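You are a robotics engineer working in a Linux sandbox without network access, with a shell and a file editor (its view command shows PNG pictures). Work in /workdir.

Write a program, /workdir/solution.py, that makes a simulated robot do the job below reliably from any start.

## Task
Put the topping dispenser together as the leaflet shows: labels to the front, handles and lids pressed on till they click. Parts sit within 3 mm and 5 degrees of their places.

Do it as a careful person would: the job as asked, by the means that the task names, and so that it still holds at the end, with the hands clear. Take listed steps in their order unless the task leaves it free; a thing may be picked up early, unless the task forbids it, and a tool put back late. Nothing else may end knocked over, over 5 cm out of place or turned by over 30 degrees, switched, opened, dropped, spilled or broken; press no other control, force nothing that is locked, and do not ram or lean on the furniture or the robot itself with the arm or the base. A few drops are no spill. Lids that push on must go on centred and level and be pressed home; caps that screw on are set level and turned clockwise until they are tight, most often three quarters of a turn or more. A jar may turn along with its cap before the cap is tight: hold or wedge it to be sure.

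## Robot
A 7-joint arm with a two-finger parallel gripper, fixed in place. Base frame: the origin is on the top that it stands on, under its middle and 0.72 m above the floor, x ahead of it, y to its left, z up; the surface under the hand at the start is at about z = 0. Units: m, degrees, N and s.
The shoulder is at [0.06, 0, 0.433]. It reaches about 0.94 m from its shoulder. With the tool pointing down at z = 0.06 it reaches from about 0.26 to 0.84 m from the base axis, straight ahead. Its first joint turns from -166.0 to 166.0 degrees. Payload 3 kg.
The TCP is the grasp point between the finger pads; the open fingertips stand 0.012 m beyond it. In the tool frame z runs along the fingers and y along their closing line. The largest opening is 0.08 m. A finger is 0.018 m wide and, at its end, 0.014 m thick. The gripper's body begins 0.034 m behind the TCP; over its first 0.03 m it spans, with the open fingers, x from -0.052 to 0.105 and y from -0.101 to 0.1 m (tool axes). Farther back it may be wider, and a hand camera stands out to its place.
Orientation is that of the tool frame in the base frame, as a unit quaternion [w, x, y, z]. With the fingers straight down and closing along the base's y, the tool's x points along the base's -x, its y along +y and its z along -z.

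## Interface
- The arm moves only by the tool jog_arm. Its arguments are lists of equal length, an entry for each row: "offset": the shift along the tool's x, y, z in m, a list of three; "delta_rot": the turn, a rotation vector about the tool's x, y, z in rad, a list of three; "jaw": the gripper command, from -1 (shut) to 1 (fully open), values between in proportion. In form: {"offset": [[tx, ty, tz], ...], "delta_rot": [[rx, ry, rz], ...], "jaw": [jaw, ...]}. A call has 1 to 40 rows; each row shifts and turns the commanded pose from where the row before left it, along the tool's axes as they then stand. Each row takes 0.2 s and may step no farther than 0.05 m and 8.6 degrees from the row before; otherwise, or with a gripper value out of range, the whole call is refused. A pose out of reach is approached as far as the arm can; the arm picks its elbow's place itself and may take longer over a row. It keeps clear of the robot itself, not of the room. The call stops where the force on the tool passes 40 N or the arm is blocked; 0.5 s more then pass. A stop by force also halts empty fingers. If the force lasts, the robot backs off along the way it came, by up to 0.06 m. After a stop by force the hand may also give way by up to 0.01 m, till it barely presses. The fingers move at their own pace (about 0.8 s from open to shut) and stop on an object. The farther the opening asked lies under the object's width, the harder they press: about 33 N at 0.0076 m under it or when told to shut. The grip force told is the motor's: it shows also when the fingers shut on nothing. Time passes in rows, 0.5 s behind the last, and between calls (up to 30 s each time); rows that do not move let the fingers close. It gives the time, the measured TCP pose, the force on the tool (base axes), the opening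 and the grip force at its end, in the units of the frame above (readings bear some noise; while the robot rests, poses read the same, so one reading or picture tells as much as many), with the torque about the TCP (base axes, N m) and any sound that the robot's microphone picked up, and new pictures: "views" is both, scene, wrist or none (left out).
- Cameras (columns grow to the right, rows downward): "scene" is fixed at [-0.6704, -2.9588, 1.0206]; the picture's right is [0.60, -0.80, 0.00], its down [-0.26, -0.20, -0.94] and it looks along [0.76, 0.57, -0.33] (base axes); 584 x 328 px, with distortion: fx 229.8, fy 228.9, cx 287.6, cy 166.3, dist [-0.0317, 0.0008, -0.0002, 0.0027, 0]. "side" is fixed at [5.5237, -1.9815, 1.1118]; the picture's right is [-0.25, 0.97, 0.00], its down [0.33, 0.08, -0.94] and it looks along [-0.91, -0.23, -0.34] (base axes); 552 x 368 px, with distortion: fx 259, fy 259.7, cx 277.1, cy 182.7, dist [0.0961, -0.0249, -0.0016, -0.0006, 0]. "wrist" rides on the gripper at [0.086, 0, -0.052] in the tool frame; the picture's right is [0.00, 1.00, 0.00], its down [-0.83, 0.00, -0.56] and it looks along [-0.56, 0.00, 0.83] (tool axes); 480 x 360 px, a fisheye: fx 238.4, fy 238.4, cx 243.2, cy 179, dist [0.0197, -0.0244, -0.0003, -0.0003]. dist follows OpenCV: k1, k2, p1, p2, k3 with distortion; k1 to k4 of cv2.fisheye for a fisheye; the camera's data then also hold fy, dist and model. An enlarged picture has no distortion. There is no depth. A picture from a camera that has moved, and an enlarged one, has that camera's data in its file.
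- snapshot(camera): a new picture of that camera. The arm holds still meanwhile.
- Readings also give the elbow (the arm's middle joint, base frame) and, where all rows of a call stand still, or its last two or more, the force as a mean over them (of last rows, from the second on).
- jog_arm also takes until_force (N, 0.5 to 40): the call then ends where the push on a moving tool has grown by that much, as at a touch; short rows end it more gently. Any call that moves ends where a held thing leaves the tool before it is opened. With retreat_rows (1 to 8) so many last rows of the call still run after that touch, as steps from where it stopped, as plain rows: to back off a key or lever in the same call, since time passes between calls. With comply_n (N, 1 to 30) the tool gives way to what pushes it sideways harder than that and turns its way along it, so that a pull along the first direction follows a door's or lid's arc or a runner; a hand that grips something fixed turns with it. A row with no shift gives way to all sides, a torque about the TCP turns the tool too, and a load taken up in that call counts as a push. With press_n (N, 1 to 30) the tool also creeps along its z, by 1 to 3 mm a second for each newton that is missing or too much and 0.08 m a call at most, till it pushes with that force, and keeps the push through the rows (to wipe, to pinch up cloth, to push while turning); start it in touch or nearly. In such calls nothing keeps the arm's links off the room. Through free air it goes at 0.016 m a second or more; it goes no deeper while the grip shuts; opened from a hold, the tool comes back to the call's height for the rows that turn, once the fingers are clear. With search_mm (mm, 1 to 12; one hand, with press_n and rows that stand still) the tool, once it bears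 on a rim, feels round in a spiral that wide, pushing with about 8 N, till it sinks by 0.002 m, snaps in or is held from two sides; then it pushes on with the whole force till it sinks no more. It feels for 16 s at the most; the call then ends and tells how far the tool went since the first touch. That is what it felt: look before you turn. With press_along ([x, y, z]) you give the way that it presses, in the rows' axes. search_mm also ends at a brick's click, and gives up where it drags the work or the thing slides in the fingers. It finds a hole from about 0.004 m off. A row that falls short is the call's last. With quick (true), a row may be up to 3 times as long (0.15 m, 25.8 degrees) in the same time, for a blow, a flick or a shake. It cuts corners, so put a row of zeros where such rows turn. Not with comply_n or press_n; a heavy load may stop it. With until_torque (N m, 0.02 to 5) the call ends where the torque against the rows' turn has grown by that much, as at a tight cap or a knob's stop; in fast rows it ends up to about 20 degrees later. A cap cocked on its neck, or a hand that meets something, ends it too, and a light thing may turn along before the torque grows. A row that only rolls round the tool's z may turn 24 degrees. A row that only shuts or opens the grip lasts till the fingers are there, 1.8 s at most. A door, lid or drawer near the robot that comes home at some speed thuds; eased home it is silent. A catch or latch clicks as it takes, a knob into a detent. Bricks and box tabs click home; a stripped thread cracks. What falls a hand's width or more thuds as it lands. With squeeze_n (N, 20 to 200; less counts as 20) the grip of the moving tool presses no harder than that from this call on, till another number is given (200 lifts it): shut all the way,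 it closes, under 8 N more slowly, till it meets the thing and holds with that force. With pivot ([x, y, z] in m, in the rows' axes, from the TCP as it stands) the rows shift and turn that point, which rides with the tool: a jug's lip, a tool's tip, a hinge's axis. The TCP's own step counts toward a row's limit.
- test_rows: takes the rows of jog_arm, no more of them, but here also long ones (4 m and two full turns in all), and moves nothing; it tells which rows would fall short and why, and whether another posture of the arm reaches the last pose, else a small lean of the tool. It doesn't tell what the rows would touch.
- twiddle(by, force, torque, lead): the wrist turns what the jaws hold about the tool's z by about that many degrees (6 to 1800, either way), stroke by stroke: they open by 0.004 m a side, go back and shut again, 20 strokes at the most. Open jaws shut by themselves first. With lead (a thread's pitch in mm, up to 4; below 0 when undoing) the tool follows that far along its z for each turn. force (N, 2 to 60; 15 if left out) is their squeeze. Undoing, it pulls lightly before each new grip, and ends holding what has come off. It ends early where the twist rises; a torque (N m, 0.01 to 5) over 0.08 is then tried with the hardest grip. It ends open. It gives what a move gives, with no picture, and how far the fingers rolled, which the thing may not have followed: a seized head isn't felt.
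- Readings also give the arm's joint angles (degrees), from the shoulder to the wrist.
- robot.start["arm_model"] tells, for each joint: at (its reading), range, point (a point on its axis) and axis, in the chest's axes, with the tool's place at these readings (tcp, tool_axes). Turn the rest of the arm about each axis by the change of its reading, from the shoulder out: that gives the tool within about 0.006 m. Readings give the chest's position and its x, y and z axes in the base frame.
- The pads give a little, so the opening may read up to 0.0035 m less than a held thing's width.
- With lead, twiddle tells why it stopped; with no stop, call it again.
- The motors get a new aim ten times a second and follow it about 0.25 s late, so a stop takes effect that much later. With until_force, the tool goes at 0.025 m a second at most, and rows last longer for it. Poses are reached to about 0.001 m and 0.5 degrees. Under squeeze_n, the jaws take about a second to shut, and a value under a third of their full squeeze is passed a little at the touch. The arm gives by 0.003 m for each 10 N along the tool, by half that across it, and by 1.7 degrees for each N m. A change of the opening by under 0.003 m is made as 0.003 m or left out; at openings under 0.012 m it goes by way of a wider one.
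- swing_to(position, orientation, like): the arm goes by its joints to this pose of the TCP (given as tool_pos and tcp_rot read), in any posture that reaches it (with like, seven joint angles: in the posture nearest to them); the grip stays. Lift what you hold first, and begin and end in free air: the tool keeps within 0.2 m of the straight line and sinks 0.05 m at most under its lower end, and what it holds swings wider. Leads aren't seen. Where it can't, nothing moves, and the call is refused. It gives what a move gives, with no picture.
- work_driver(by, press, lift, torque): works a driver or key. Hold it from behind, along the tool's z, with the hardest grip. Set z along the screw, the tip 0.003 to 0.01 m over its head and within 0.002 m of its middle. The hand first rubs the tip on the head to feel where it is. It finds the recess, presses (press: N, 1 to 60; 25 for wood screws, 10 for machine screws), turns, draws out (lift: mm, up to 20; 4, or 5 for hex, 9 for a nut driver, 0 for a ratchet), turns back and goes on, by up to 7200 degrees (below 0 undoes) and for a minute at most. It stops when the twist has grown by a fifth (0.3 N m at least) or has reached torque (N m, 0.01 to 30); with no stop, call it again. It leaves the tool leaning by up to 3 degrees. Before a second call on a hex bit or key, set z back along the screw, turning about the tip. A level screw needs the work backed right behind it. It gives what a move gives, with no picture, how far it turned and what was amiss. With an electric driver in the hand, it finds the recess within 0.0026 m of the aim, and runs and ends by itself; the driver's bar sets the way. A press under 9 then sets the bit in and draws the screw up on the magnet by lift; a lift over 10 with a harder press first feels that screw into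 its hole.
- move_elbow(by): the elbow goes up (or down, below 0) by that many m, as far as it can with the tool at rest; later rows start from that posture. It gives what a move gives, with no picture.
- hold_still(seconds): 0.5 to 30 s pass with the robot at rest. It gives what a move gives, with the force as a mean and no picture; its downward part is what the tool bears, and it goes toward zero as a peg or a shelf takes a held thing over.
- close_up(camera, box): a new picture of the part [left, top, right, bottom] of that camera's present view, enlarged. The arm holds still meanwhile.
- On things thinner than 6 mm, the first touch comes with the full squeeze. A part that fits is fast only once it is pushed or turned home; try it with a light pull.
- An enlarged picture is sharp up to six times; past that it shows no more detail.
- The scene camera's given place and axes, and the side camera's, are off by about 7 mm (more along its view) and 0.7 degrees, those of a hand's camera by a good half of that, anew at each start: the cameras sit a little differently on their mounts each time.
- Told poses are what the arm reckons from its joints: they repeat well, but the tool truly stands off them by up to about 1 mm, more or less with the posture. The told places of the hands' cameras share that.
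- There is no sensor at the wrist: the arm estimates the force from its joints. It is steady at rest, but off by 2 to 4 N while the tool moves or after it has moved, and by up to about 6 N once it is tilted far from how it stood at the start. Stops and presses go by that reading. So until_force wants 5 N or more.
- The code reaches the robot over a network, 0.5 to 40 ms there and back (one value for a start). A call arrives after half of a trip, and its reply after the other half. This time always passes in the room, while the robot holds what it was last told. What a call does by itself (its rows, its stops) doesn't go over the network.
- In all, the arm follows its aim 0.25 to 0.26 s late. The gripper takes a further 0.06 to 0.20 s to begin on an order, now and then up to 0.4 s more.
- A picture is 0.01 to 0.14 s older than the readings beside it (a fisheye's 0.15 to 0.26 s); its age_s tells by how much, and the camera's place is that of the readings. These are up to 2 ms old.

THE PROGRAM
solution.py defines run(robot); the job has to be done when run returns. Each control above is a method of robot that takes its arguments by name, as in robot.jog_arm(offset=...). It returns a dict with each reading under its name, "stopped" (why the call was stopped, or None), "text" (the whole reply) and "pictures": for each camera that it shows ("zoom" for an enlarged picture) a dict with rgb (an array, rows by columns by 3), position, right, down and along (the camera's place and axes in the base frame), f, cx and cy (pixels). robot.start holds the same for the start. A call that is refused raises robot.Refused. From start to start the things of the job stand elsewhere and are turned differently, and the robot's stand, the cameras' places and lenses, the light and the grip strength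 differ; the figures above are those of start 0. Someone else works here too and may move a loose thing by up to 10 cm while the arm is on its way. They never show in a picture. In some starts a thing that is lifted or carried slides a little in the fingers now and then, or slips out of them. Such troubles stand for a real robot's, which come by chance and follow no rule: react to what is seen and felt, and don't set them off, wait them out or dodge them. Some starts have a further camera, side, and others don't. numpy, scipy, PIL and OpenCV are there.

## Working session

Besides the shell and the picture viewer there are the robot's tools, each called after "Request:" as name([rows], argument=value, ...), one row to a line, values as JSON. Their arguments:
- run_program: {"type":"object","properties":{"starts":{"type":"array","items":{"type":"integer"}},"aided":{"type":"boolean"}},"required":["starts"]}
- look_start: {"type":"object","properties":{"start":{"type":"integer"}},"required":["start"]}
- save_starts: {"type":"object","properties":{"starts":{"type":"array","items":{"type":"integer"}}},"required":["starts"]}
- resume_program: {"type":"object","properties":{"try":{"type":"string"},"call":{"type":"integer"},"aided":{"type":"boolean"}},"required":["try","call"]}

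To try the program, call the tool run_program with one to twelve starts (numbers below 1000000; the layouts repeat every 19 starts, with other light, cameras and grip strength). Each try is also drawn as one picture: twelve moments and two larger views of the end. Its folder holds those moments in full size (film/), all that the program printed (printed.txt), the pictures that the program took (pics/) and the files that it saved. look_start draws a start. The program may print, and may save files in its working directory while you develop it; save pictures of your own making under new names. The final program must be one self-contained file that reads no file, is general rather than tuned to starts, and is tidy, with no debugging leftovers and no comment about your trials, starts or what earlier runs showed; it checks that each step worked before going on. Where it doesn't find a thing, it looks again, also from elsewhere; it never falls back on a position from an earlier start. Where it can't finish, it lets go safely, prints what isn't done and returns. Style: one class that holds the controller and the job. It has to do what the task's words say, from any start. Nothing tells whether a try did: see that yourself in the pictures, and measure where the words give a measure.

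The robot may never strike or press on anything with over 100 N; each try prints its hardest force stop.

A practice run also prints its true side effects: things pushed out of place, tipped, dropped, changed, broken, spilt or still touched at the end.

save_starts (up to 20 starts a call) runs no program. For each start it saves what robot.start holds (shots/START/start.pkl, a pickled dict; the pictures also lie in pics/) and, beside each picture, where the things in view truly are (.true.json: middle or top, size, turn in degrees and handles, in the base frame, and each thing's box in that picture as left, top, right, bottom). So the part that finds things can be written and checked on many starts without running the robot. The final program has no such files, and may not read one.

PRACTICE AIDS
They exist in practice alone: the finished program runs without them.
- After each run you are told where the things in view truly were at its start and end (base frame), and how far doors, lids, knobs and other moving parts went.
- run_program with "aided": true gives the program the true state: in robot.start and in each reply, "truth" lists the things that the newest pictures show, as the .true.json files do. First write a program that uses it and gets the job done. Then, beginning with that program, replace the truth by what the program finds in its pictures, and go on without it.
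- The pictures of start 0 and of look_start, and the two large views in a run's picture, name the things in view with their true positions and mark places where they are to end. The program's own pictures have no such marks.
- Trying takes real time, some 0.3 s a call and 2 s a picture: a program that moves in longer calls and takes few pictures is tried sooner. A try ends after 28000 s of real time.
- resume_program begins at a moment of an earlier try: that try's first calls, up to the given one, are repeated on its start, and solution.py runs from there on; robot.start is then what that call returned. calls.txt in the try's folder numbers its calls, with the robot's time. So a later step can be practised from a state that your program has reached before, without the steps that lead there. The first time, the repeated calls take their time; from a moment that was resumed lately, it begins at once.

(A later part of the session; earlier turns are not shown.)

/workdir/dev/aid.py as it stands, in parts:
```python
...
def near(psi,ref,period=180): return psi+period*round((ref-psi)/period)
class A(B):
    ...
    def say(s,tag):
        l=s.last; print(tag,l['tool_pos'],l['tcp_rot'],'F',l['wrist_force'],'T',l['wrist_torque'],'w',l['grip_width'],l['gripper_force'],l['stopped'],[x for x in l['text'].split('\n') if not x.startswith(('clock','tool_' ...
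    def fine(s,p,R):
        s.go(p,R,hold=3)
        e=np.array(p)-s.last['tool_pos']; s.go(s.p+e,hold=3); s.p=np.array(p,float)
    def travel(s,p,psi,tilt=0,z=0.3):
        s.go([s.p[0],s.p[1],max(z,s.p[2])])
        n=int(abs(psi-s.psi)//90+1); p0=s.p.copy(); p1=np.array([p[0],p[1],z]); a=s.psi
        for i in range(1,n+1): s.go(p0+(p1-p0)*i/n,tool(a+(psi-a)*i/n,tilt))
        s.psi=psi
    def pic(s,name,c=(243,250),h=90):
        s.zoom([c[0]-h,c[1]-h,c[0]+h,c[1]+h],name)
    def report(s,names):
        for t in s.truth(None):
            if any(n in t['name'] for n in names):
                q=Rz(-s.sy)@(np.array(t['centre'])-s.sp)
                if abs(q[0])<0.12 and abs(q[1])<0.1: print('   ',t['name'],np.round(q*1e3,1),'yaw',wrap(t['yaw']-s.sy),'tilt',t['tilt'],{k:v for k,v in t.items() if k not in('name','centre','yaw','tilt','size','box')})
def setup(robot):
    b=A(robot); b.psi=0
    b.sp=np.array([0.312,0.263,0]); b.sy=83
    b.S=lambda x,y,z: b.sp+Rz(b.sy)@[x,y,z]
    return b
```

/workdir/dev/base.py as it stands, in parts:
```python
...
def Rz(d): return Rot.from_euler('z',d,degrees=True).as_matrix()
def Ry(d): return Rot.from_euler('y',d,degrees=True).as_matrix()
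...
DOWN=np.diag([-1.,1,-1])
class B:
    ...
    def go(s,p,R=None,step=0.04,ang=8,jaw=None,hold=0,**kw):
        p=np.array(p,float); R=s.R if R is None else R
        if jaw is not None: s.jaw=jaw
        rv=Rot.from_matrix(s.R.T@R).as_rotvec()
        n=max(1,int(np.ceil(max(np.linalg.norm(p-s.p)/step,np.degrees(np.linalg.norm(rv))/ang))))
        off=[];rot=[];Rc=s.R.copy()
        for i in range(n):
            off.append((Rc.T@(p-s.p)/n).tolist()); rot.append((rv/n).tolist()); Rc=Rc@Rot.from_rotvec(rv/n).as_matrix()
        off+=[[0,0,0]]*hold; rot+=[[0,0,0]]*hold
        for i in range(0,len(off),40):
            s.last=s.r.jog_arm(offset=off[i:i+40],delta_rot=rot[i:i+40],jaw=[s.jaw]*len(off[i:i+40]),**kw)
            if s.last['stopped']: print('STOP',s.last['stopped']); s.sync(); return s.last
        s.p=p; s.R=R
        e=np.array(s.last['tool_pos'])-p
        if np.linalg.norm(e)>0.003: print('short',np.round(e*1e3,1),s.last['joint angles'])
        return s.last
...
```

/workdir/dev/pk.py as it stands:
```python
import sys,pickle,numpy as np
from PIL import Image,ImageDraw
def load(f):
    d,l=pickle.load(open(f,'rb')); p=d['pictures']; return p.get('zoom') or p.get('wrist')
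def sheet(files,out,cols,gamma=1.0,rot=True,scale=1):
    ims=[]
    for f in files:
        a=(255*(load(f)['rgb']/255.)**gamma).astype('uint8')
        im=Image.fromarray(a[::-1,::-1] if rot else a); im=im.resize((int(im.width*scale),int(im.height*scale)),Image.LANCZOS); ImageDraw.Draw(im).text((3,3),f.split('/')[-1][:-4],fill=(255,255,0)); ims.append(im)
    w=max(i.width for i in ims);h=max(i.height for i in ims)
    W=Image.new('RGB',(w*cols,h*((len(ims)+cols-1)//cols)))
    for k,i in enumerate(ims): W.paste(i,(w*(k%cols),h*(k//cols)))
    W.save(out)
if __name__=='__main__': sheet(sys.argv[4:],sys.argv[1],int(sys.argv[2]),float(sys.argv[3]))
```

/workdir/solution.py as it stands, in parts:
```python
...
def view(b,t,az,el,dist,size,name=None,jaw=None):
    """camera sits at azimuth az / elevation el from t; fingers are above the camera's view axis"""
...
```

Request:
resume_program(try="008_start17", call=100, aided=true)

```text
start 17: the program ran to its end; ended at 158 s after 17 calls; force stops 1, the hardest at 40 N; side effects: none; picture: runs/009_start17/film.png
truly, at the start (base frame, m): dispenser stand middle [0.312, 0.263, 0.053], turned 83.0 degrees; chute middle [0.35, 0.079, 0.042], turned 120.0 degrees; paddle wheel middle [0.452, 0.05, 0.018], turned 167.0 degrees; green hopper middle [0.373, 0.462, 0.048], turned -159.0 degrees; chute middle [0.486, 0.665, 0.042], turned -109.0 degrees; paddle wheel middle [0.448, 0.442, 0.018], turned -176.0 degrees; orange hopper middle [0.301, -0.024, 0.048], turned 88.0 degrees; dispenser handle middle [0.457, 0.189, 0.01], turned 83.0 degrees; hopper lid middle [0.529, -0.05, 0.013], turned -141.0 degrees; dispenser handle middle [0.509, 0.382, 0.01], turned 133.0 degrees; hopper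 lid middle [0.456, 0.564, 0.013], turned 102.0 degrees
truly, at the end (base frame, m): dispenser stand middle [0.311, 0.263, 0.053], turned 83.0 degrees; chute middle [0.302, 0.214, 0.119], turned -97.0 degrees; paddle wheel middle [0.31, 0.213, 0.13], turned 82.0 degrees; green hopper middle [0.37, 0.46, 0.048], turned -162.0 degrees; chute middle [0.315, 0.313, 0.119], turned 82.0 degrees; paddle wheel middle [0.447, 0.434, 0.018], turned -179.0 degrees; orange hopper middle [0.301, -0.024, 0.048], turned 88.0 degrees; dispenser handle middle [0.457, 0.189, 0.01], turned 83.0 degrees; dispenser handle middle [0.417, 0.215, 0.016], turned -76.0 degrees; hopper lid middle [0.456, 0.564, 0.013], turned 102.0 degrees
truly, parts that move: breakfast box left inner wall turns from 90 (shut) to 0 (open) degrees: 0 at the start, 0 to 0 on the way, 0 at the end; breakfast box left wall top turns from 90 (shut) to 0 (open) degrees: 0 at the start, 0 to 0 on the way, 0 at the end
```

```bash
cd /workdir; python3 dev/pk.py /tmp/a.png 4 1.3 runs/009_start17/bore*.pkl
```

```text
(no output)
```

View /tmp/a.png

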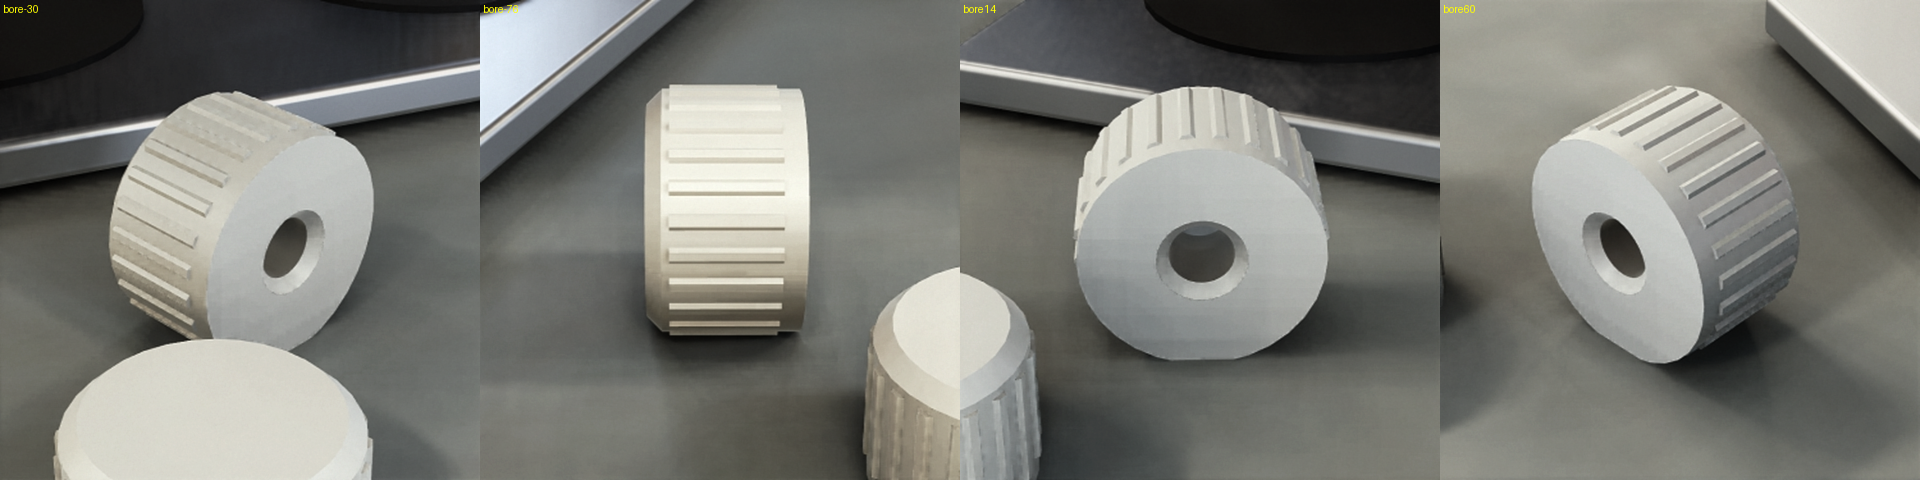

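```bash
cd /workdir; sed -i "s/l\['gripper_force'\],l\['stopped'\],/l['gripper_force'],(l['stopped'] or '')[:20],/; s/'joint','elbow','chest'/'joint','elbow','chest','stops','mean'/; s/{k:v for k,v in t.items() if k not in('name','centre','yaw','tilt','size','box')}/t['foot_top_z']/" dev/aid.py; sed -i "s/print('STOP',s.last\['stopped'\])/print('STOP',s.last['stopped'][:70])/" dev/base.py; cat > dev/e3.py <<'E'
def run(robot):
    b=setup(robot); S=b.S; b.psi=-7
    al=38
    h=np.array([0.457,0.189,0.0155])
    b.travel(h,0,al,z=0.25)
    b.go(h-b.R[:,2]*0.05,jaw=0.3); b.fine(h+[0,0,0.004],b.R); b.go(h,step=0.002,until_force=5); b.say('at')
    b.go(b.p,jaw=-1,hold=6); b.say('grip'); b.go(b.p+[0,0,0.05]); b.pic('h_held')
    t=S(-0.05,0.0025-0.0333-0.0155,0.13); a=Rz(b.sy)@[0,1,0]
    b.travel(t-a*0.04,173,-(90-al),z=0.25)
    b.fine(t-a*0.025,b.R); b.pic('h_before',(243,250),100); b.report(['wheel','handle'])
    for dz in (0.001,0.002,0.0,0.003):
        b.fine(t-a*0.017+[0,0,dz],b.R); b.say('ready'); b.report(['wheel','handle'])
        b.go(b.p+a*0.022,step=0.001,until_force=7); b.say('near'); b.report(['stand','wheel','handle'])
        if (b.p-t)@a>-0.004: break
    b.pic('h_mid',(243,250),100)
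    for i in range(10):
        b.go(b.p+a*0.001,step=0.002,hold=3); b.say('push%d'%i)
        if i%2: b.report(['stand','wheel','handle'])
        if 'click' in b.last['text'] or np.linalg.norm(b.last['wrist_force'])>25: break
    b.pic('h_after',(243,250),100)
    b.go(b.p,jaw=0.3,hold=4); b.go(b.p-b.R[:,2]*0.04); b.pic('h_free',(243,220),100);b.report(['chute','stand','wheel','handle'])
E
cat dev/base.py dev/aid.py dev/e3.py > solution.py
```

```text
(no output)
```

Request:
resume_program(try="007_start17", call=61, aided=true)

```text
start 17: the program ran to its end; ended at 146 s after 42 calls; force stops 0; side effects: none; picture: runs/010_start17/film.png
truly, at the start (base frame, m): dispenser stand middle [0.312, 0.263, 0.053], turned 83.0 degrees; chute middle [0.35, 0.079, 0.042], turned 120.0 degrees; paddle wheel middle [0.452, 0.05, 0.018], turned 167.0 degrees; green hopper middle [0.373, 0.462, 0.048], turned -159.0 degrees; chute middle [0.486, 0.665, 0.042], turned -109.0 degrees; paddle wheel middle [0.448, 0.442, 0.018], turned -176.0 degrees; orange hopper middle [0.301, -0.024, 0.048], turned 88.0 degrees; dispenser handle middle [0.457, 0.189, 0.01], turned 83.0 degrees; hopper lid middle [0.529, -0.05, 0.013], turned -141.0 degrees; dispenser handle middle [0.509, 0.382, 0.01], turned 133.0 degrees; hopper lid middle [0.456, 0.564, 0.013], turned 102.0 degrees
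truly, at the end (base frame, m): dispenser stand middle [0.312, 0.263, 0.053], turned 83.0 degrees; chute middle [0.302, 0.214, 0.119], turned -97.0 degrees; paddle wheel middle [0.308, 0.213, 0.13], turned 83.0 degrees; green hopper middle [0.373, 0.462, 0.048], turned -159.0 degrees; chute middle [0.315, 0.313, 0.119], turned 83.0 degrees; paddle wheel middle [0.448, 0.442, 0.018], turned -176.0 degrees; orange hopper middle [0.301, -0.024, 0.048], turned 88.0 degrees; dispenser handle middle [0.344, 0.208, 0.13], turned -97.0 degrees; dispenser handle middle [0.509, 0.382, 0.01], turned 133.0 degrees; hopper lid middle [0.456, 0.564, 0.013], turned 102.0 degrees; leaflet middle [0.074, 0.525, 0.133], turned 93.0 degrees
0.3474, 0.2086, 0.1314] [-0.027, 0.898, -0.057, -0.434] F [12.0, -2.3, -0.4] T [0.06, 0.2, -0.15] w 0.0307 43.0  []
    dispenser stand [ 0.  0. 53.] yaw 0.0 tilt 0 [0.0, 0.105]
    paddle wheel [-5.04e+01 -1.00e-01  1.32e+02] yaw 0.0 tilt 89 [0.113, 0.15]
    dispenser handle [-49.9 -36.4 132. ] yaw -180.0 tilt 90 [0.114, 0.15]
short [ 4.7 -0.2  0.8] [52.5, 33.9, -26.7, 129.8, 39.2, 75.6, -179.4]
push4 [0.3466, 0.2087, 0.1318] [-0.027, 0.899, -0.056, -0.434] F [11.9, -2.8, 0.0] T [0.08, 0.14, -0.22] w 0.0307 42.8  []
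short [ 5.2 -0.3  1. ] [52.5, 33.9, -26.7, 129.9, 39.2, 75.5, -179.4]
push5 [0.3461, 0.2088, 0.132] [-0.027, 0.899, -0.056, -0.434] F [12.0, -2.9, 0.9] T [0.05, 0.09, -0.18] w 0.0307 42.6  []
    dispenser stand [-0.1  1.  53. ] yaw 0.0 tilt 1 [0.0, 0.107]
    paddle wheel [-49.5   1.  132. ] yaw 0.0 tilt 89 [0.114, 0.15]
    dispenser handle [-50.1 -35.4 132. ] yaw -180.0 tilt 90 [0.114, 0.15]
short [4.6 0.  0.9] [52.5, 33.9, -26.6, 129.9, 39.3, 75.6, -179.4]
push6 [0.3446, 0.2092, 0.1319] [-0.027, 0.898, -0.056, -0.436] F [9.8, -2.8, 0.8] T [0.19, 0.08, 0.03] w 0.0307 43.0  []
short [ 4.6 -0.1  1.7] [52.6, 33.5, -26.6, 130.3, 39.3, 75.2, -179.4]
push7 [0.3436, 0.2092, 0.1327] [-0.027, 0.899, -0.056, -0.434] F [9.1, -3.0, -0.3] T [0.2, -0.05, -0.1] w 0.0307 43.0  []
    dispenser stand [-0.2  2.  55. ] yaw 0.0 tilt 2 [0.0, 0.109]
    paddle wheel [-49.7   3.  132. ] yaw 0.0 tilt 89 [0.114, 0.151]
    dispenser handle [-49.4 -32.3 133. ] yaw -180.0 tilt 89 [0.115, 0.151]
short [ 5.7 -0.1  1.5] [52.6, 33.6, -26.6, 130.2, 39.3, 75.3, -179.4]
push8 [0.3437, 0.2093, 0.1325] [-0.027, 0.898, -0.056, -0.435] F [9.3, -3.1, 0.7] T [0.19, 0.01, -0.1] w 0.0307 43.0  []
short [ 6.1 -0.4  1.8] [52.7, 33.4, -26.6, 130.4, 39.3, 75.2, -179.3]
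push9 [0.3431, 0.2092, 0.1328] [-0.027, 0.899, -0.057, -0.434] F [11.6, -3.1, 2.5] T [0.22, -0.06, -0.03] w 0.0307 42.5  []
    dispenser stand [-0.2  2.  55. ] yaw 0.0 tilt 2 [0.0, 0.11]
    paddle wheel [-49.9   4.  133. ] yaw 0.0 tilt 89 [0.114, 0.151]
    dispenser handle [-49.4 -32.3 133. ] yaw -180.0 tilt 89 [0.115, 0.151]
short [ 9.7 -0.6  2.6] [52.5, 33.2, -26.6, 130.3, 39.1, 74.9, -179.2]
    dispenser stand [ 0.  0. 53.] yaw 0.0 tilt 0 [0.0, 0.105]
    chute [-49.9   4.  119. ] yaw -180.0 tilt 0 [0.077, 0.161]
    paddle wheel [-50.1  -2.1 130. ] yaw 0.0 tilt 90 [0.108, 0.151]
    chute [ 50.    3.1 119. ] yaw 0.0 tilt 0 [0.077, 0.161]
    dispenser handle [-50.7 -38.5 130. ] yaw -180.0 tilt 90 [0.113, 0.147]
```

```bash
cd /workdir; cut -c1-150 runs/010_start17/printed.txt | grep -v ^short | head -32; grep -c click runs/010_start17/printed.txt; python3 dev/pk.py /tmp/a.png 4 0.8 runs/010_start17/h_{held,before,mid,free}.pkl
```

```text
at [0.4568, 0.1889, 0.0153] [-0.326, 0.002, 0.945, -0.002] F [0.9, -2.3, -1.7] T [0.19, 0.13, -0.15] w 0.0519 0.1  []
grip [0.4567, 0.1889, 0.0152] [-0.326, 0.003, 0.945, -0.001] F [0.8, -2.3, -1.8] T [0.18, 0.15, -0.14] w 0.0307 42.6  []
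    paddle wheel [-50.7  -5.2 130. ] yaw 0.0 tilt 90 [0.112, 0.148]
    dispenser handle [-50.4 -65.6 131. ] yaw -180.0 tilt 90 [0.113, 0.149]
ready [0.3689, 0.2056, 0.1313] [-0.026, 0.897, -0.056, -0.438] F [1.7, -1.9, -1.9] T [0.15, 0.16, -0.12] w 0.0307 42.3  []
    paddle wheel [-50.7  -5.2 130. ] yaw 0.0 tilt 90 [0.112, 0.148]
    dispenser handle [-50.2 -58.6 132. ] yaw -180.0 tilt 90 [0.114, 0.149]
near [0.3481, 0.2083, 0.1305] [-0.026, 0.897, -0.056, -0.438] F [3.2, -1.3, -3.0] T [0.18, 0.11, -0.05] w 0.0307 43.1  ['heard: snap']
    dispenser stand [ 0.  0. 53.] yaw 0.0 tilt 0 [0.0, 0.105]
    paddle wheel [-50.2  -1.1 131. ] yaw 0.0 tilt 90 [0.113, 0.149]
    dispenser handle [-49.8 -37.3 131. ] yaw -180.0 tilt 90 [0.113, 0.149]
push0 [0.3479, 0.2083, 0.1308] [-0.026, 0.898, -0.057, -0.436] F [6.6, -1.6, -2.6] T [0.15, 0.11, -0.11] w 0.0307 43.1  []
push1 [0.3477, 0.2085, 0.1311] [-0.027, 0.898, -0.057, -0.435] F [8.6, -1.9, -3.2] T [0.06, 0.22, -0.08] w 0.0307 42.9  []
    dispenser stand [ 0.  0. 53.] yaw 0.0 tilt 0 [0.0, 0.105]
    paddle wheel [-50.2  -1.1 131. ] yaw 0.0 tilt 90 [0.113, 0.15]
    dispenser handle [-49.9 -36.4 132. ] yaw -180.0 tilt 90 [0.114, 0.15]
push2 [0.3476, 0.2086, 0.1312] [-0.027, 0.898, -0.057, -0.435] F [10.7, -2.2, -1.6] T [0.06, 0.28, -0.05] w 0.0307 43.2  []
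push3 [0.3474, 0.2086, 0.1314] [-0.027, 0.898, -0.057, -0.434] F [12.0, -2.3, -0.4] T [0.06, 0.2, -0.15] w 0.0307 43.0  []
    dispenser stand [ 0.  0. 53.] yaw 0.0 tilt 0 [0.0, 0.105]
    paddle wheel [-5.04e+01 -1.00e-01  1.32e+02] yaw 0.0 tilt 89 [0.113, 0.15]
    dispenser handle [-49.9 -36.4 132. ] yaw -180.0 tilt 90 [0.114, 0.15]
push4 [0.3466, 0.2087, 0.1318] [-0.027, 0.899, -0.056, -0.434] F [11.9, -2.8, 0.0] T [0.08, 0.14, -0.22] w 0.0307 42.8  []
push5 [0.3461, 0.2088, 0.132] [-0.027, 0.899, -0.056, -0.434] F [12.0, -2.9, 0.9] T [0.05, 0.09, -0.18] w 0.0307 42.6  []
    dispenser stand [-0.1  1.  53. ] yaw 0.0 tilt 1 [0.0, 0.107]
    paddle wheel [-49.5   1.  132. ] yaw 0.0 tilt 89 [0.114, 0.15]
    dispenser handle [-50.1 -35.4 132. ] yaw -180.0 tilt 90 [0.114, 0.15]
push6 [0.3446, 0.2092, 0.1319] [-0.027, 0.898, -0.056, -0.436] F [9.8, -2.8, 0.8] T [0.19, 0.08, 0.03] w 0.0307 43.0  []
push7 [0.3436, 0.2092, 0.1327] [-0.027, 0.899, -0.056, -0.434] F [9.1, -3.0, -0.3] T [0.2, -0.05, -0.1] w 0.0307 43.0  []
    dispenser stand [-0.2  2.  55. ] yaw 0.0 tilt 2 [0.0, 0.109]
    paddle wheel [-49.7   3.  132. ] yaw 0.0 tilt 89 [0.114, 0.151]
    dispenser handle [-49.4 -32.3 133. ] yaw -180.0 tilt 89 [0.115, 0.151]
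push8 [0.3437, 0.2093, 0.1325] [-0.027, 0.898, -0.056, -0.435] F [9.3, -3.1, 0.7] T [0.19, 0.01, -0.1] w 0.0307 43.0  []
0
```

View /tmp/a.png

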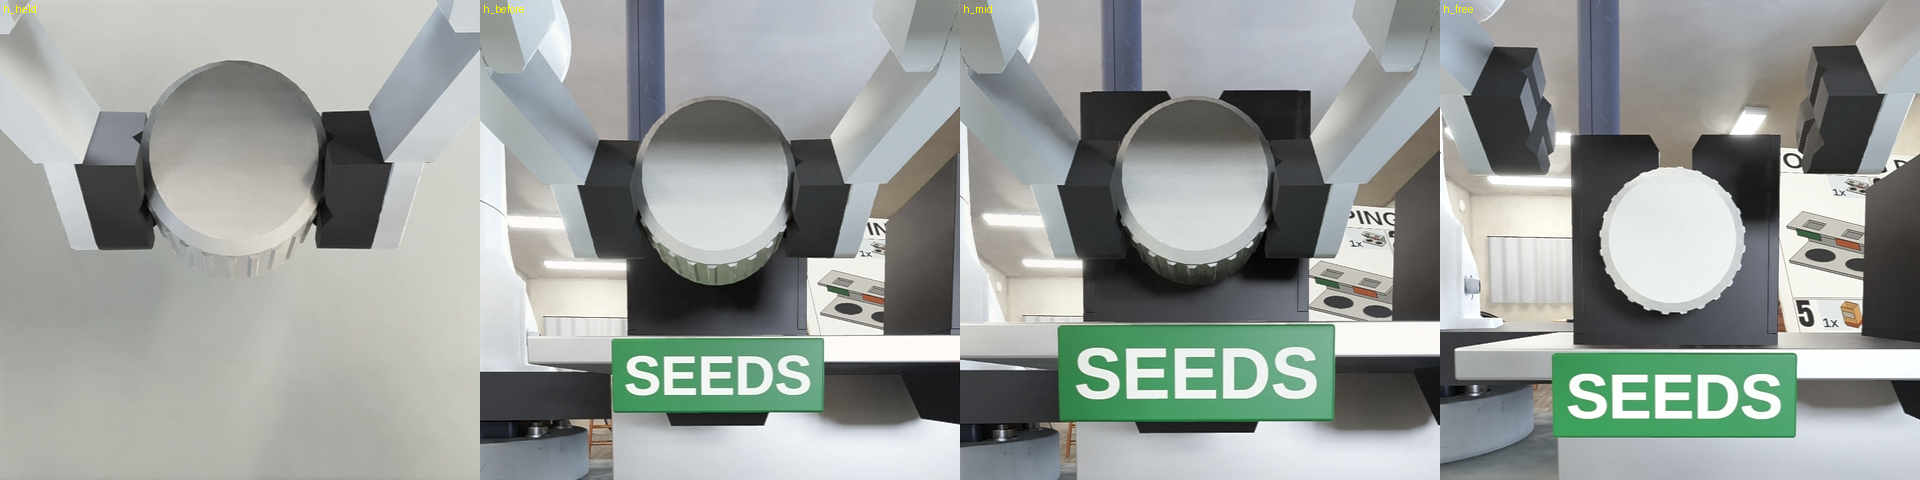

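```bash
cd /workdir
tail -1 runs/010_start17/calls.txt; cat > dev/e4.py <<'E'
def run(robot):
    b=setup(robot); S=b.S; b.psi=173
    c=[0.373,0.462,-159]
    psi=near(c[2]+90,111); print(psi)
    b.travel(c,psi); b.go([c[0],c[1],0.13],jaw=1); b.fine([c[0],c[1],0.075],b.R)
    b.go(b.p,jaw=-1,hold=6); b.say('grip'); b.go(b.p+[0,0,0.05]); b.pic(f'hop_held',(243,220),120)
    t=S(-0.05,0.0033,0.151+0.075); b.travel(t,near(psi-c[2]+83,60,360),z=0.33); b.fine(t+[0,0,0.02],b.R); b.pic(f'hop_above',(243,200),120)
    b.go(t+[0,0,-0.003],step=0.002,until_force=8); b.say('down'); b.report(['chute','stand','hopper'])
    b.go(b.p,jaw=0.8,hold=4); b.go(b.p+[0,0,0.06]); b.report(['chute','stand','hopper']); b.pic(f'hop_in',(243,180),110)
    c=[0.529,-0.05,-141]
    psi=near(c[2],0,90); print(psi)
    b.travel(c,psi,z=0.33); b.go([c[0],c[1],0.06],jaw=0); b.fine([c[0],c[1],0.023],b.R)
    b.go(b.p,jaw=-1,hold=6); b.say('grip'); b.go(b.p+[0,0,0.05]); b.pic(f'lid_held',(243,220),110)
    t=S(-0.05,0.0033,0.246-0.0065+0.023); b.travel(t,-7,z=0.33); b.fine(t+[0,0,0.02],b.R); b.pic(f'lid_above',(243,220),110)
    b.go(t+[0,0,-0.003],step=0.002,until_force=6); b.say('down'); b.report(['chute','stand','hopper'])
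    for i in range(12):
        b.go(b.p+[0,0,-0.001],hold=3); b.say('push%d'%i)
        if 'snap' in b.last['text'] or np.linalg.norm(b.last['wrist_force'])>30: break
    b.report(['chute','stand','hopper'])
    b.go(b.p,jaw=0,hold=4); b.go(b.p+[0,0,0.06]); b.report(['chute','stand','hopper']); b.pic(f'lid_in',(243,180),110)
E
cat dev/base.py dev/aid.py dev/e4.py > solution.py
```

```text
103 145.9 s jog_arm
```

Request:
resume_program(try="010_start17", call=103, aided=true)

```text
start 17: the program ran to its end; ended at 219 s after 52 calls; force stops 0; side effects: none; picture: runs/011_start17/film.png
truly, at the start (base frame, m): dispenser stand middle [0.312, 0.263, 0.053], turned 83.0 degrees; chute middle [0.35, 0.079, 0.042], turned 120.0 degrees; paddle wheel middle [0.452, 0.05, 0.018], turned 167.0 degrees; green hopper middle [0.373, 0.462, 0.048], turned -159.0 degrees; chute middle [0.486, 0.665, 0.042], turned -109.0 degrees; paddle wheel middle [0.448, 0.442, 0.018], turned -176.0 degrees; orange hopper middle [0.301, -0.024, 0.048], turned 88.0 degrees; dispenser handle middle [0.457, 0.189, 0.01], turned 83.0 degrees; hopper lid middle [0.529, -0.05, 0.013], turned -141.0 degrees; dispenser handle middle [0.509, 0.382, 0.01], turned 133.0 degrees; hopper lid middle [0.456, 0.564, 0.013], turned 102.0 degrees
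truly, at the end (base frame, m): dispenser stand middle [0.312, 0.263, 0.053], turned 83.0 degrees; chute middle [0.303, 0.214, 0.119], turned -97.0 degrees; paddle wheel middle [0.308, 0.213, 0.13], turned 83.0 degrees; green hopper middle [0.303, 0.214, 0.199], turned 83.0 degrees; chute middle [0.315, 0.313, 0.119], turned 83.0 degrees; paddle wheel middle [0.448, 0.442, 0.018], turned -176.0 degrees; orange hopper middle [0.301, -0.024, 0.048], turned 88.0 degrees; dispenser handle middle [0.344, 0.209, 0.13], turned -97.0 degrees; hopper lid middle [0.305, 0.214, 0.256], turned 172.0 degrees; dispenser handle middle [0.509, 0.382, 0.01], turned 133.0 degrees; hopper lid middle [0.456, 0.564, 0.013], turned 102.0 degrees; leaflet middle [0.074, 0.525, 0.133], turned 93.0 degrees
truly, parts that move: breakfast box left inner wall turns from 90 (shut) to 0 (open) degrees: 0 at the start, 0 to 0 on the way, 0 at the end; breakfast box left wall top turns from 90 (shut) to 0 (open) degrees: 0 at the start, 0 to 0 on the way, 0 at the end; breakfast box left outer wall turns from 90 (shut) to 0 (open) degrees: -0 at the start, -0 to -0 on the way, -0 at the end; breakfast box left back ear turns from 90 (shut) to 0 (open) degrees: 0 at the start, 0 to 0 on the way, 0 at the end
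693] [0.002, 0.065, 0.998, -0.001] F [2.1, -0.7, 4.1] T [-0.02, 0.05, 0.06] w 0.0168 43.1  []
short [ 0.8 -0.1  3.7] [57.7, -22.3, -19.9, 168.9, -14.2, 32.8, 58.5]
push3 [0.304, 0.214, 0.2692] [0.002, 0.065, 0.998, 0.0] F [-0.4, -0.2, 7.2] T [0.04, -0.19, 0.1] w 0.0168 42.5  []
short [0.5 0.3 4.6] [57.7, -22.2, -19.8, 168.9, -14.2, 32.8, 58.8]
push4 [0.3037, 0.2144, 0.2691] [0.003, 0.065, 0.998, -0.001] F [-0.4, -4.0, 10.9] T [0.18, -0.19, 0.05] w 0.0168 42.9  []
short [0.4 0.2 5.6] [57.7, -22.2, -19.8, 168.9, -14.2, 32.8, 58.7]
push5 [0.3036, 0.2143, 0.2691] [0.003, 0.064, 0.998, -0.001] F [-0.5, -3.4, 13.2] T [0.17, -0.2, 0.04] w 0.0168 43.3  []
short [0.5 0.2 6.6] [57.7, -22.2, -19.8, 168.9, -14.2, 32.7, 58.7]
push6 [0.3037, 0.2143, 0.2691] [0.003, 0.064, 0.998, -0.001] F [-0.8, -3.7, 15.9] T [0.15, -0.13, 0.07] w 0.0168 42.8  []
short [0.6 0.3 7.5] [57.7, -22.2, -19.8, 168.9, -14.2, 32.7, 58.7]
push7 [0.3038, 0.2144, 0.269] [0.003, 0.064, 0.998, -0.001] F [-1.6, -4.3, 18.7] T [0.12, -0.15, 0.06] w 0.0168 43.2  []
short [0.5 0.3 8.5] [57.7, -22.1, -19.7, 168.9, -14.2, 32.7, 58.7]
push8 [0.3037, 0.2144, 0.269] [0.003, 0.064, 0.998, -0.001] F [-2.3, -4.7, 21.5] T [0.09, -0.14, 0.08] w 0.0168 42.9  []
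short [0.7 0.4 9.5] [57.7, -22.0, -19.7, 168.8, -14.2, 32.7, 58.7]
push9 [0.3039, 0.2145, 0.269] [0.003, 0.064, 0.998, -0.001] F [-2.8, -5.4, 24.5] T [0.03, -0.14, 0.09] w 0.0168 43.0  []
short [ 0.9  0.4 10.5] [57.7, -22.0, -19.7, 168.8, -14.2, 32.7, 58.6]
push10 [0.3041, 0.2145, 0.269] [0.003, 0.064, 0.998, -0.001] F [-3.5, -6.2, 27.4] T [0.04, -0.11, 0.12] w 0.0168 43.4  []
short [ 1.3  0.5 11.3] [57.7, -21.9, -19.8, 168.7, -14.2, 32.7, 58.6]
push11 [0.3045, 0.2146, 0.2688] [0.003, 0.064, 0.998, -0.001] F [-4.2, -6.9, 30.4] T [0.02, -0.11, 0.13] w 0.0168 42.9  []
    dispenser stand [ 0.  0. 53.] yaw 0.0 tilt 0 [0.0, 0.105]
    chute [-49.7   3.  119. ] yaw -180.0 tilt 0 [0.077, 0.161]
    green hopper [-48.6   2.1 199. ] yaw 0.0 tilt 0 [0.151, 0.246]
    chute [ 50.    3.1 119. ] yaw 0.0 tilt 0 [0.077, 0.161]
    hopper lid [-49.4  -0.  258. ] yaw 88.0 tilt 2 [0.244, 0.272]
short [ 1.3  0.3 11.4] [57.5, -22.0, -19.6, 168.7, -14.2, 32.8, 58.5]
    dispenser stand [ 0.  0. 53.] yaw 0.0 tilt 0 [0.0, 0.105]
    chute [-49.7   3.  119. ] yaw -180.0 tilt 0 [0.077, 0.161]
    green hopper [-49.7   3.  199. ] yaw 0.0 tilt 0 [0.151, 0.246]
    chute [ 50.    3.1 119. ] yaw 0.0 tilt 0 [0.077, 0.161]
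    hopper lid [-49.5   1.  256. ] yaw 89.0 tilt 8 [0.239, 0.272]
```

```bash
cd /workdir; python3 dev/pk.py /tmp/a.png 3 0.8 runs/011_start17/{hop_held,hop_above,hop_in,lid_held,lid_above,lid_in}.pkl
```

```text
(no output)
```

View /tmp/a.png

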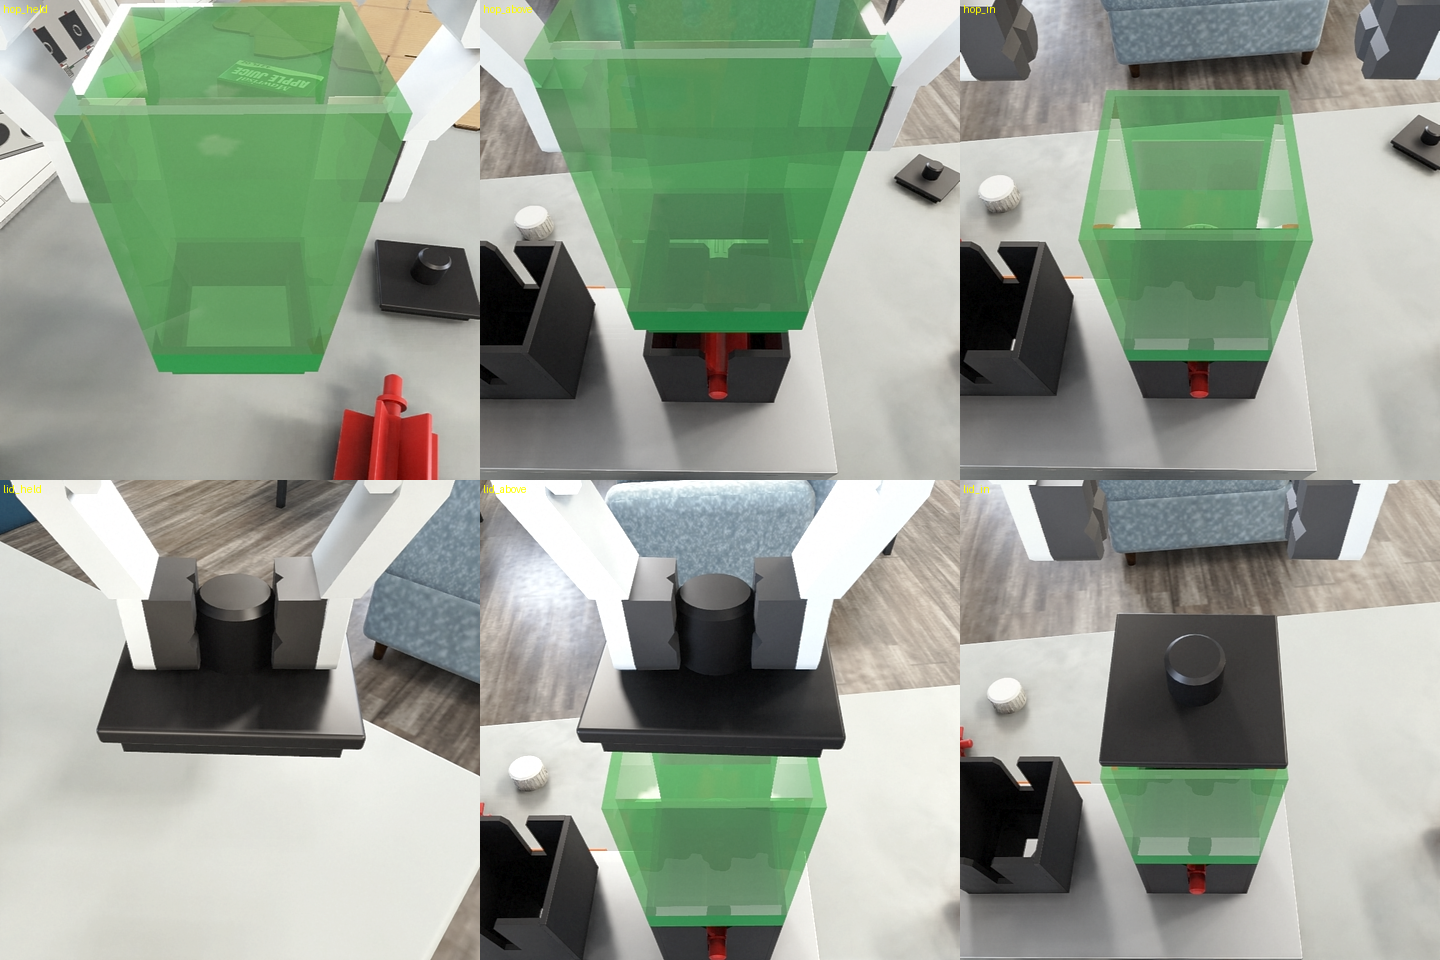

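```bash
cd /workdir
mkdir -p src; cat > src/a_head.py <<'E'
"""Assembles the topping dispenser with one arm and its wrist camera."""
import itertools
from types import SimpleNamespace

import cv2
import numpy as np
from scipy import ndimage
from scipy.spatial import ConvexHull
from scipy.spatial.transform import Rotation

MM = 0.001


class DispenserJob:
    """Controller and job. Poses are 4x4 matrices in the base frame, in metres and degrees."""

    DOWN = np.diag([-1.0, 1.0, -1.0, 1.0])
    LENS = np.array([[0.0, -0.8270, -0.5622, 0.086],
                     [1.0, 0.0, 0.0, 0.0],
                     [0.0, -0.5622, 0.8270, -0.052],
                     [0.0, 0.0, 0.0, 1.0]])

E
cat > src/c_geom.py <<'E'
    # ------------------------------------------------------------------ poses

    @staticmethod
    def shift(x=0.0, y=0.0, z=0.0):
        pose = np.eye(4)
        pose[:3, 3] = x, y, z
        return pose

    @staticmethod
    def turn(axis, degrees):
        pose = np.eye(4)
        pose[:3, :3] = Rotation.from_euler(axis, degrees, degrees=True).as_matrix()
        return pose

    @staticmethod
    def screw(step):
        """The pose given by a shift and a rotation vector."""
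        pose = np.eye(4)
        pose[:3, :3] = Rotation.from_rotvec(step[3:]).as_matrix()
        pose[:3, 3] = step[:3]
        return pose

    @staticmethod
    def between(a, b):
        """The shift and rotation vector that lead from a to b, in the axes of a."""
        step = np.linalg.solve(a, b)
        return np.r_[step[:3, 3], Rotation.from_matrix(step[:3, :3]).as_rotvec()]

    @classmethod
    def gap(cls, a, b):
        """Distance and angle between two poses."""
        step = cls.between(a, b)
        return np.linalg.norm(step[:3]), np.degrees(np.linalg.norm(step[3:]))

    @staticmethod
    def apply(pose, points):
        return points @ pose[:3, :3].T + pose[:3, 3]

    def tool_pose(self, place, yaw, tilt=0.0):
        """Fingers down, the camera looking toward yaw; a positive tilt lifts the camera's side."""
        return self.shift(*place) @ self.turn("z", yaw) @ self.DOWN @ self.turn("y", tilt)

    def to_polar(self, pose):
        """Radius, bearing and height about the first joint, the wrist's twist and its lean."""
        x, y = pose[:2, 3] - self.shoulder[:2]
        bearing = np.degrees(np.arctan2(y, x))
        upright = Rotation.from_matrix((pose @ self.DOWN)[:3, :3])
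        quat = upright.as_quat()
        yaw = np.degrees(2 * np.arctan2(quat[2], quat[3]))
        lean = (Rotation.from_euler("z", -yaw, degrees=True) * upright).as_rotvec(degrees=True)
        twist = (yaw - bearing + 135) % 360 - 135
        return np.array([np.hypot(x, y), bearing, pose[2, 3], twist, lean[0], lean[1]])

    def from_polar(self, polar):
        radius, bearing, height, twist, lean_x, lean_y = polar
        lean = self.screw(np.radians([0, 0, 0, lean_x, lean_y, 0]))
        return (self.shift(*self.shoulder[:2], height) @ self.turn("z", bearing)
                @ self.shift(radius) @ self.turn("z", twist) @ lean @ self.DOWN)

    # ------------------------------------------------------------- kinematics

    def forward(self, angles):
        """Tool poses, joint points and joint axes for rows of joint angles in radians."""
        frame = np.tile(np.eye(4), (len(angles), 1, 1))
        points, axes = [], []
        for point, axis, change in zip(self.joint_points, self.joint_axes,
                                       (angles - self.joint_zero).T):
            points.append(frame[:, :3, :3] @ point + frame[:, :3, 3])
            axes.append(frame[:, :3, :3] @ axis)
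            joint = np.tile(np.eye(4), (len(angles), 1, 1))
            joint[:, :3, :3] = Rotation.from_rotvec(change[:, None] * axis).as_matrix()
            joint[:, :3, 3] = point - joint[:, :3, :3] @ point
            frame = frame @ joint
        return frame @ self.tool_zero, np.stack(points, 1), np.stack(axes, 1)

    def postures(self, poses):
        """Elbow-up joint angles for the poses, their joint points, and the room left (degrees)."""
        poses = np.array(poses)
        polar = np.array([self.to_polar(pose) for pose in poses])
        angles = np.radians(np.tile([0.0, 15, 0, 125, 0, 40, 0], (len(poses), 1)))
        angles[:, 0] = np.radians(polar[:, 1])
        angles[:, 6] = -np.radians(polar[:, 3])
        low, high = self.joint_range.T
        for index in range(50):
            tool, points, axes = self.forward(angles)
            turn = poses[:, :3, :3] @ tool[:, :3, :3].transpose(0, 2, 1)
            error = np.c_[poses[:, :3, 3] - tool[:, :3, 3],
                          0.3 * Rotation.from_matrix(turn).as_rotvec()]
            jacobian = np.concatenate([np.cross(axes, tool[:, None, :3, 3] - points), 0.3 * axes], 2)
            inverse = jacobian @ np.linalg.inv(jacobian.transpose(0, 2, 1) @ jacobian + 4e-4 * np.eye(6))
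            ease = -0.2 * angles * [0, 0, 1, 0, 0.5, 0, 0] * (index < 40)
            error -= np.einsum("nij,ni->nj", jacobian, ease)
            step = np.einsum("nij,nj->ni", inverse, error) + ease
            angles = np.clip(angles + np.clip(step, -0.25, 0.25), low, high)
        room = np.degrees(np.minimum(angles - low, high - angles)) * [1, 1, 1, 2, 1, 1, 0.5]
        room = np.minimum(room.min(1), np.degrees(angles[:, 3]) - 35)
        reached = np.linalg.norm(error, axis=1) < MM
        return np.degrees(angles), points, np.where(reached, room, -1.0)

    # ----------------------------------------------------------------- motion

    def note(self, reply):
        """Takes in the readings of a reply."""
        w, x, y, z = reply["tcp_rot"]
        self.reading = reply
        self.tool = self.shift(*reply["tool_pos"])
        self.tool[:3, :3] = Rotation.from_quat([x, y, z, w]).as_matrix()
        self.force = np.array(reply.get("mean force", reply["wrist_force"]))
        self.heard += str(reply.get("heard", ""))

    def jog(self, path, rest=0, **options):
        """Runs through the poses and then rests for some rows. False if the arm was stopped."""
        path = [self.tool, *path]
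        rows = [self.between(a, b) for a, b in zip(path, path[1:])] + [np.zeros(6)] * rest
        for first in range(0, len(rows), 40):
            batch = np.array(rows[first:first + 40])
            self.note(self.robot.jog_arm(offset=batch[:, :3].tolist(), delta_rot=batch[:, 3:].tolist(),
                                         jaw=[self.jaw] * len(batch), **options))
            if self.reading["stopped"]:
                return False
        return True

    def line(self, start, goal, step=0.02):
        distance, angle = self.gap(start, goal)
        count = int(max(distance / step, angle / 6)) + 1
        whole = self.between(start, goal)
        return [start @ self.screw(whole * (index + 1) / count) for index in range(count)]

    def arc(self, start, goal):
        """A path round the base that starts and ends gently."""
        a, b = self.to_polar(start), self.to_polar(goal)
        span = np.abs(b - a)
        length = np.linalg.norm([span[0], np.radians(span[1]) * max(a[0], b[0]), span[2]])
        angle = np.linalg.norm([abs(b[1] + b[3] - a[1] - a[3]), span[4], span[5]])
        count = int(1.6 * max(length / 0.045, angle / 8, span[3] / 12)) + 1
        shares = 0.5 - 0.5 * np.cos(np.pi * np.arange(1, count + 1) / count)
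        return [self.from_polar(a + (b - a) * share) for share in shares]

    def settle(self, goal, within=0.3 * MM):
        """Steps to the goal until the readings agree with it."""
        for _ in range(4):
            distance, angle = self.gap(self.tool, goal)
            if distance < within and angle < 0.15 + within * 200:
                return True
            if not self.jog(self.line(self.tool, goal), rest=3):
                return False
        return self.gap(self.tool, goal)[0] < within + MM

    def set_jaw(self, opening):
        """Opens or shuts the fingers to an opening in metres."""
        self.jaw = float(np.clip(opening / 0.04 - 1, -1, 1))
        self.jog([], rest=4)

    # --------------------------------------------------------------- pictures

    def read_picture(self, picture):
        pose = self.shift(*picture["position"])
        axes = np.column_stack([picture["right"], picture["down"], picture["along"]])
        pose[:3, :3] = Rotation.from_matrix(axes).as_matrix()
        return SimpleNamespace(rgb=picture["rgb"], told=pose, f=picture["f"],
                               centre=np.array([picture["cx"], picture["cy"]]),
                               dist=picture["dist"] if picture.get("model") == "fisheye" else None,
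                               tool=self.tool.copy(), opening=self.reading["grip_width"])

    def snapshot(self):
        return self.read_picture(self.robot.snapshot(camera="wrist")["pictures"]["wrist"])

    def close_up(self, points):
        """An enlarged picture that holds the points."""
        wide = SimpleNamespace(**{**vars(self.wide), "told": self.tool @ self.LENS})
        pixels = self.project(wide, points)
        size = np.array(self.wide.rgb.shape[1::-1])
        low, high = np.clip(pixels.min(0), 0, size), np.clip(pixels.max(0), 0, size)
        half = np.clip((high - low) / 2, 38, 150)
        middle = np.clip((low + high) / 2, half, size - half)
        box = [int(value) for value in (*(middle - half), *(middle + half))]
        return self.read_picture(self.robot.close_up(camera="wrist", box=box)["pictures"]["zoom"])

    def project(self, view, points):
        camera = view.told @ self.mount
        local = (points - camera[:3, 3]) @ camera[:3, :3]
        if view.dist is None:
            return view.centre + view.f * local[..., :2] / np.maximum(local[..., 2:], 1e-3)
        radius = np.linalg.norm(local[..., :2], axis=-1, keepdims=True) + 1e-9
        angle = np.minimum(np.arctan2(radius, local[..., 2:]), 1.4)
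        bent = angle * np.polyval([*view.dist[::-1], 1], angle ** 2)
        return view.centre + view.f * bent * local[..., :2] / radius

E
cat > src/b_init.py <<'E'
    def __init__(self, robot):
        self.robot = robot
        self.heard = ""
        self.jaw = 1.0
        self.note(robot.start)
        arm = robot.start["arm_model"]
        chest = np.array(robot.start["chest position"])
        self.joint_points = np.array(arm["point"]) + chest
        self.joint_axes = np.array(arm["axis"]) / np.linalg.norm(arm["axis"], axis=1, keepdims=True)
        self.joint_zero = np.radians(arm["at"])
        self.joint_range = np.radians(arm["range"])
        self.tool_zero = self.tool.copy()
        self.shoulder = self.joint_points[1]
        self.wide = self.read_picture(robot.start["pictures"]["wrist"])
        self.mount = np.eye(4)

E
cat > dev/collect.py <<'E'

import pickle
def run(robot):
    j=DispenserJob(robot); out={'start':robot.start,'wide':[],'look':[],'stand':[]}
    truth={}
    def addtruth(ts):
        for t in ts: truth[(t['name'],tuple(t['centre']))]=t
    addtruth(robot.start['truth'])
    rs=robot.snapshot
    def go(T):
        ok=j.jog(j.arc(j.tool,T),rest=3); d=j.gap(j.tool,T)
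        if not ok or d[0]>0.008: print('SHORT',d,j.reading['stopped'],j.reading['joint angles'],j.postures([T])[0].round(),j.to_polar(T).round(2))
    def cam(radius,bearing,height,tilt,twist=0):
        T=j.from_polar([radius,bearing,height,twist,0,0])@j.turn('y',tilt)
        return T@j.shift(*-j.LENS[:3,3])
    j.jog(j.line(j.tool,j.shift(z=0.42-j.tool[2,3])@j.tool))
    bs=[-65,-25,15,55]
    if j.to_polar(j.tool)[1]>0: bs=bs[::-1]
    j.jaw=1.0
    for b in bs:
        go(cam(0.36,b,0.56,22)); r=robot.snapshot(camera='wrist'); addtruth(r['truth']); out['wide'].append(j.read_picture(r['pictures']['wrist']))
    rng=np.random.default_rng(0)
    ts=[t for t in truth.values() if any(n in t['name'] for n in('chute','wheel','hopper','dispenser','leaflet'))]
    for t in sorted(ts,key=lambda t:np.arctan2(t['centre'][1],t['centre'][0])):
        if t['name']=='leaflet' and t['centre'][1]>0.7: continue
        c=np.array(t['centre'])+np.r_[rng.normal(0,0.006,2),0]; r,b=j.to_polar(j.shift(*c)@j.DOWN)[:2]
        rc=np.clip(r-0.1,0.30,0.56); tilt=34.2-np.degrees(np.arctan2(r-rc,0.4-c[2]))
        if t['name']=='leaflet': b-=25; rc=0.4
        go(cam(rc,b,0.40,tilt)); h={'dispenser stand':0.13,'leaflet':0.25}.get(t['name'],0.065)
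        out['look'].append((t,j.close_up(c+np.array([[h,0,0],[-h,0,0],[0,h,0],[0,-h,0]]))))
    st=[t for t in ts if 'stand' in t['name']][0]; c=np.array(st['centre']); b=j.to_polar(j.shift(*c)@j.DOWN)[1]
    for tw,tilt,z in [(-80,10,0.3),(0,25,0.3),(80,5,0.3),(170,10,0.3),(170,0,0.38),(20,0,0.3)]:
        T=j.tool_pose([0,0,0],b+tw,tilt); C=T@j.LENS; zc=z+C[2,3]
        p=c+[0,0,0.05]; p=p+C[:3,2]*(zc-p[2])/C[2,2]; T=j.shift(*(p-C[:3,3]))@T
        pol=j.to_polar(T); pol[0]=max(pol[0],0.3); T=j.from_polar(pol)
        go(T); h=0.13
        out['stand'].append(j.close_up(c+[0,0,0.04]+np.array([[h,0,0],[-h,0,0],[0,h,0],[0,-h,0]])))
    out['truth']=list(truth.values()); pickle.dump(out,open('data.pkl','wb')); print(len(ts),list(j.reading))
E
cat src/a_head.py src/b_init.py src/c_geom.py > /tmp/k.py; cat /tmp/k.py dev/collect.py > solution.py; python3 - <<'E'
import sys,pickle,numpy as np,time; sys.path.insert(0,'/tmp')
from k import *
j=DispenserJob(SimpleNamespace(start=pickle.load(open('/workdir/shots/17/start.pkl','rb'))))
t=time.time()
P=[j.tool_pose(p,y,t) for p,y,t in [([.35,.079,.068],30,0),([.486,.665,.068],-19,0),([.486,.665,.068],60,-10),([.123,-.181,.08],-60,0),([.123,-.181,.08],-60,15),([.348,.208,.13],173,-52)]]
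a,p,r=j.postures(P); print(a.round(),r,time.time()-t)
print(j.gap(j.from_polar(j.to_polar(P[-1])),P[-1]))
E
```

```text
[[  15.   29.    0.  165.   -0.  -14.  -15.]
 [  57.   86.   -0.   30.   -0.   64.   76.]
 [  57.   72.    0.   60.    0.   38.   -3.]
 [ -71.   31.    0.  174.   -0.  -31.  -11.]
 [ -63.   23.   -5.  174.    0.   -3.   -8.]
 [  18.   31.    6.  131.   23.   67. -167.]] [18.42958362 -4.80178687 24.65870919 -1.         -1.         20.93491636] 0.022668838500976562
(np.float64(2.7964015144012155e-17), np.float64(2.392433967497441e-14))
```

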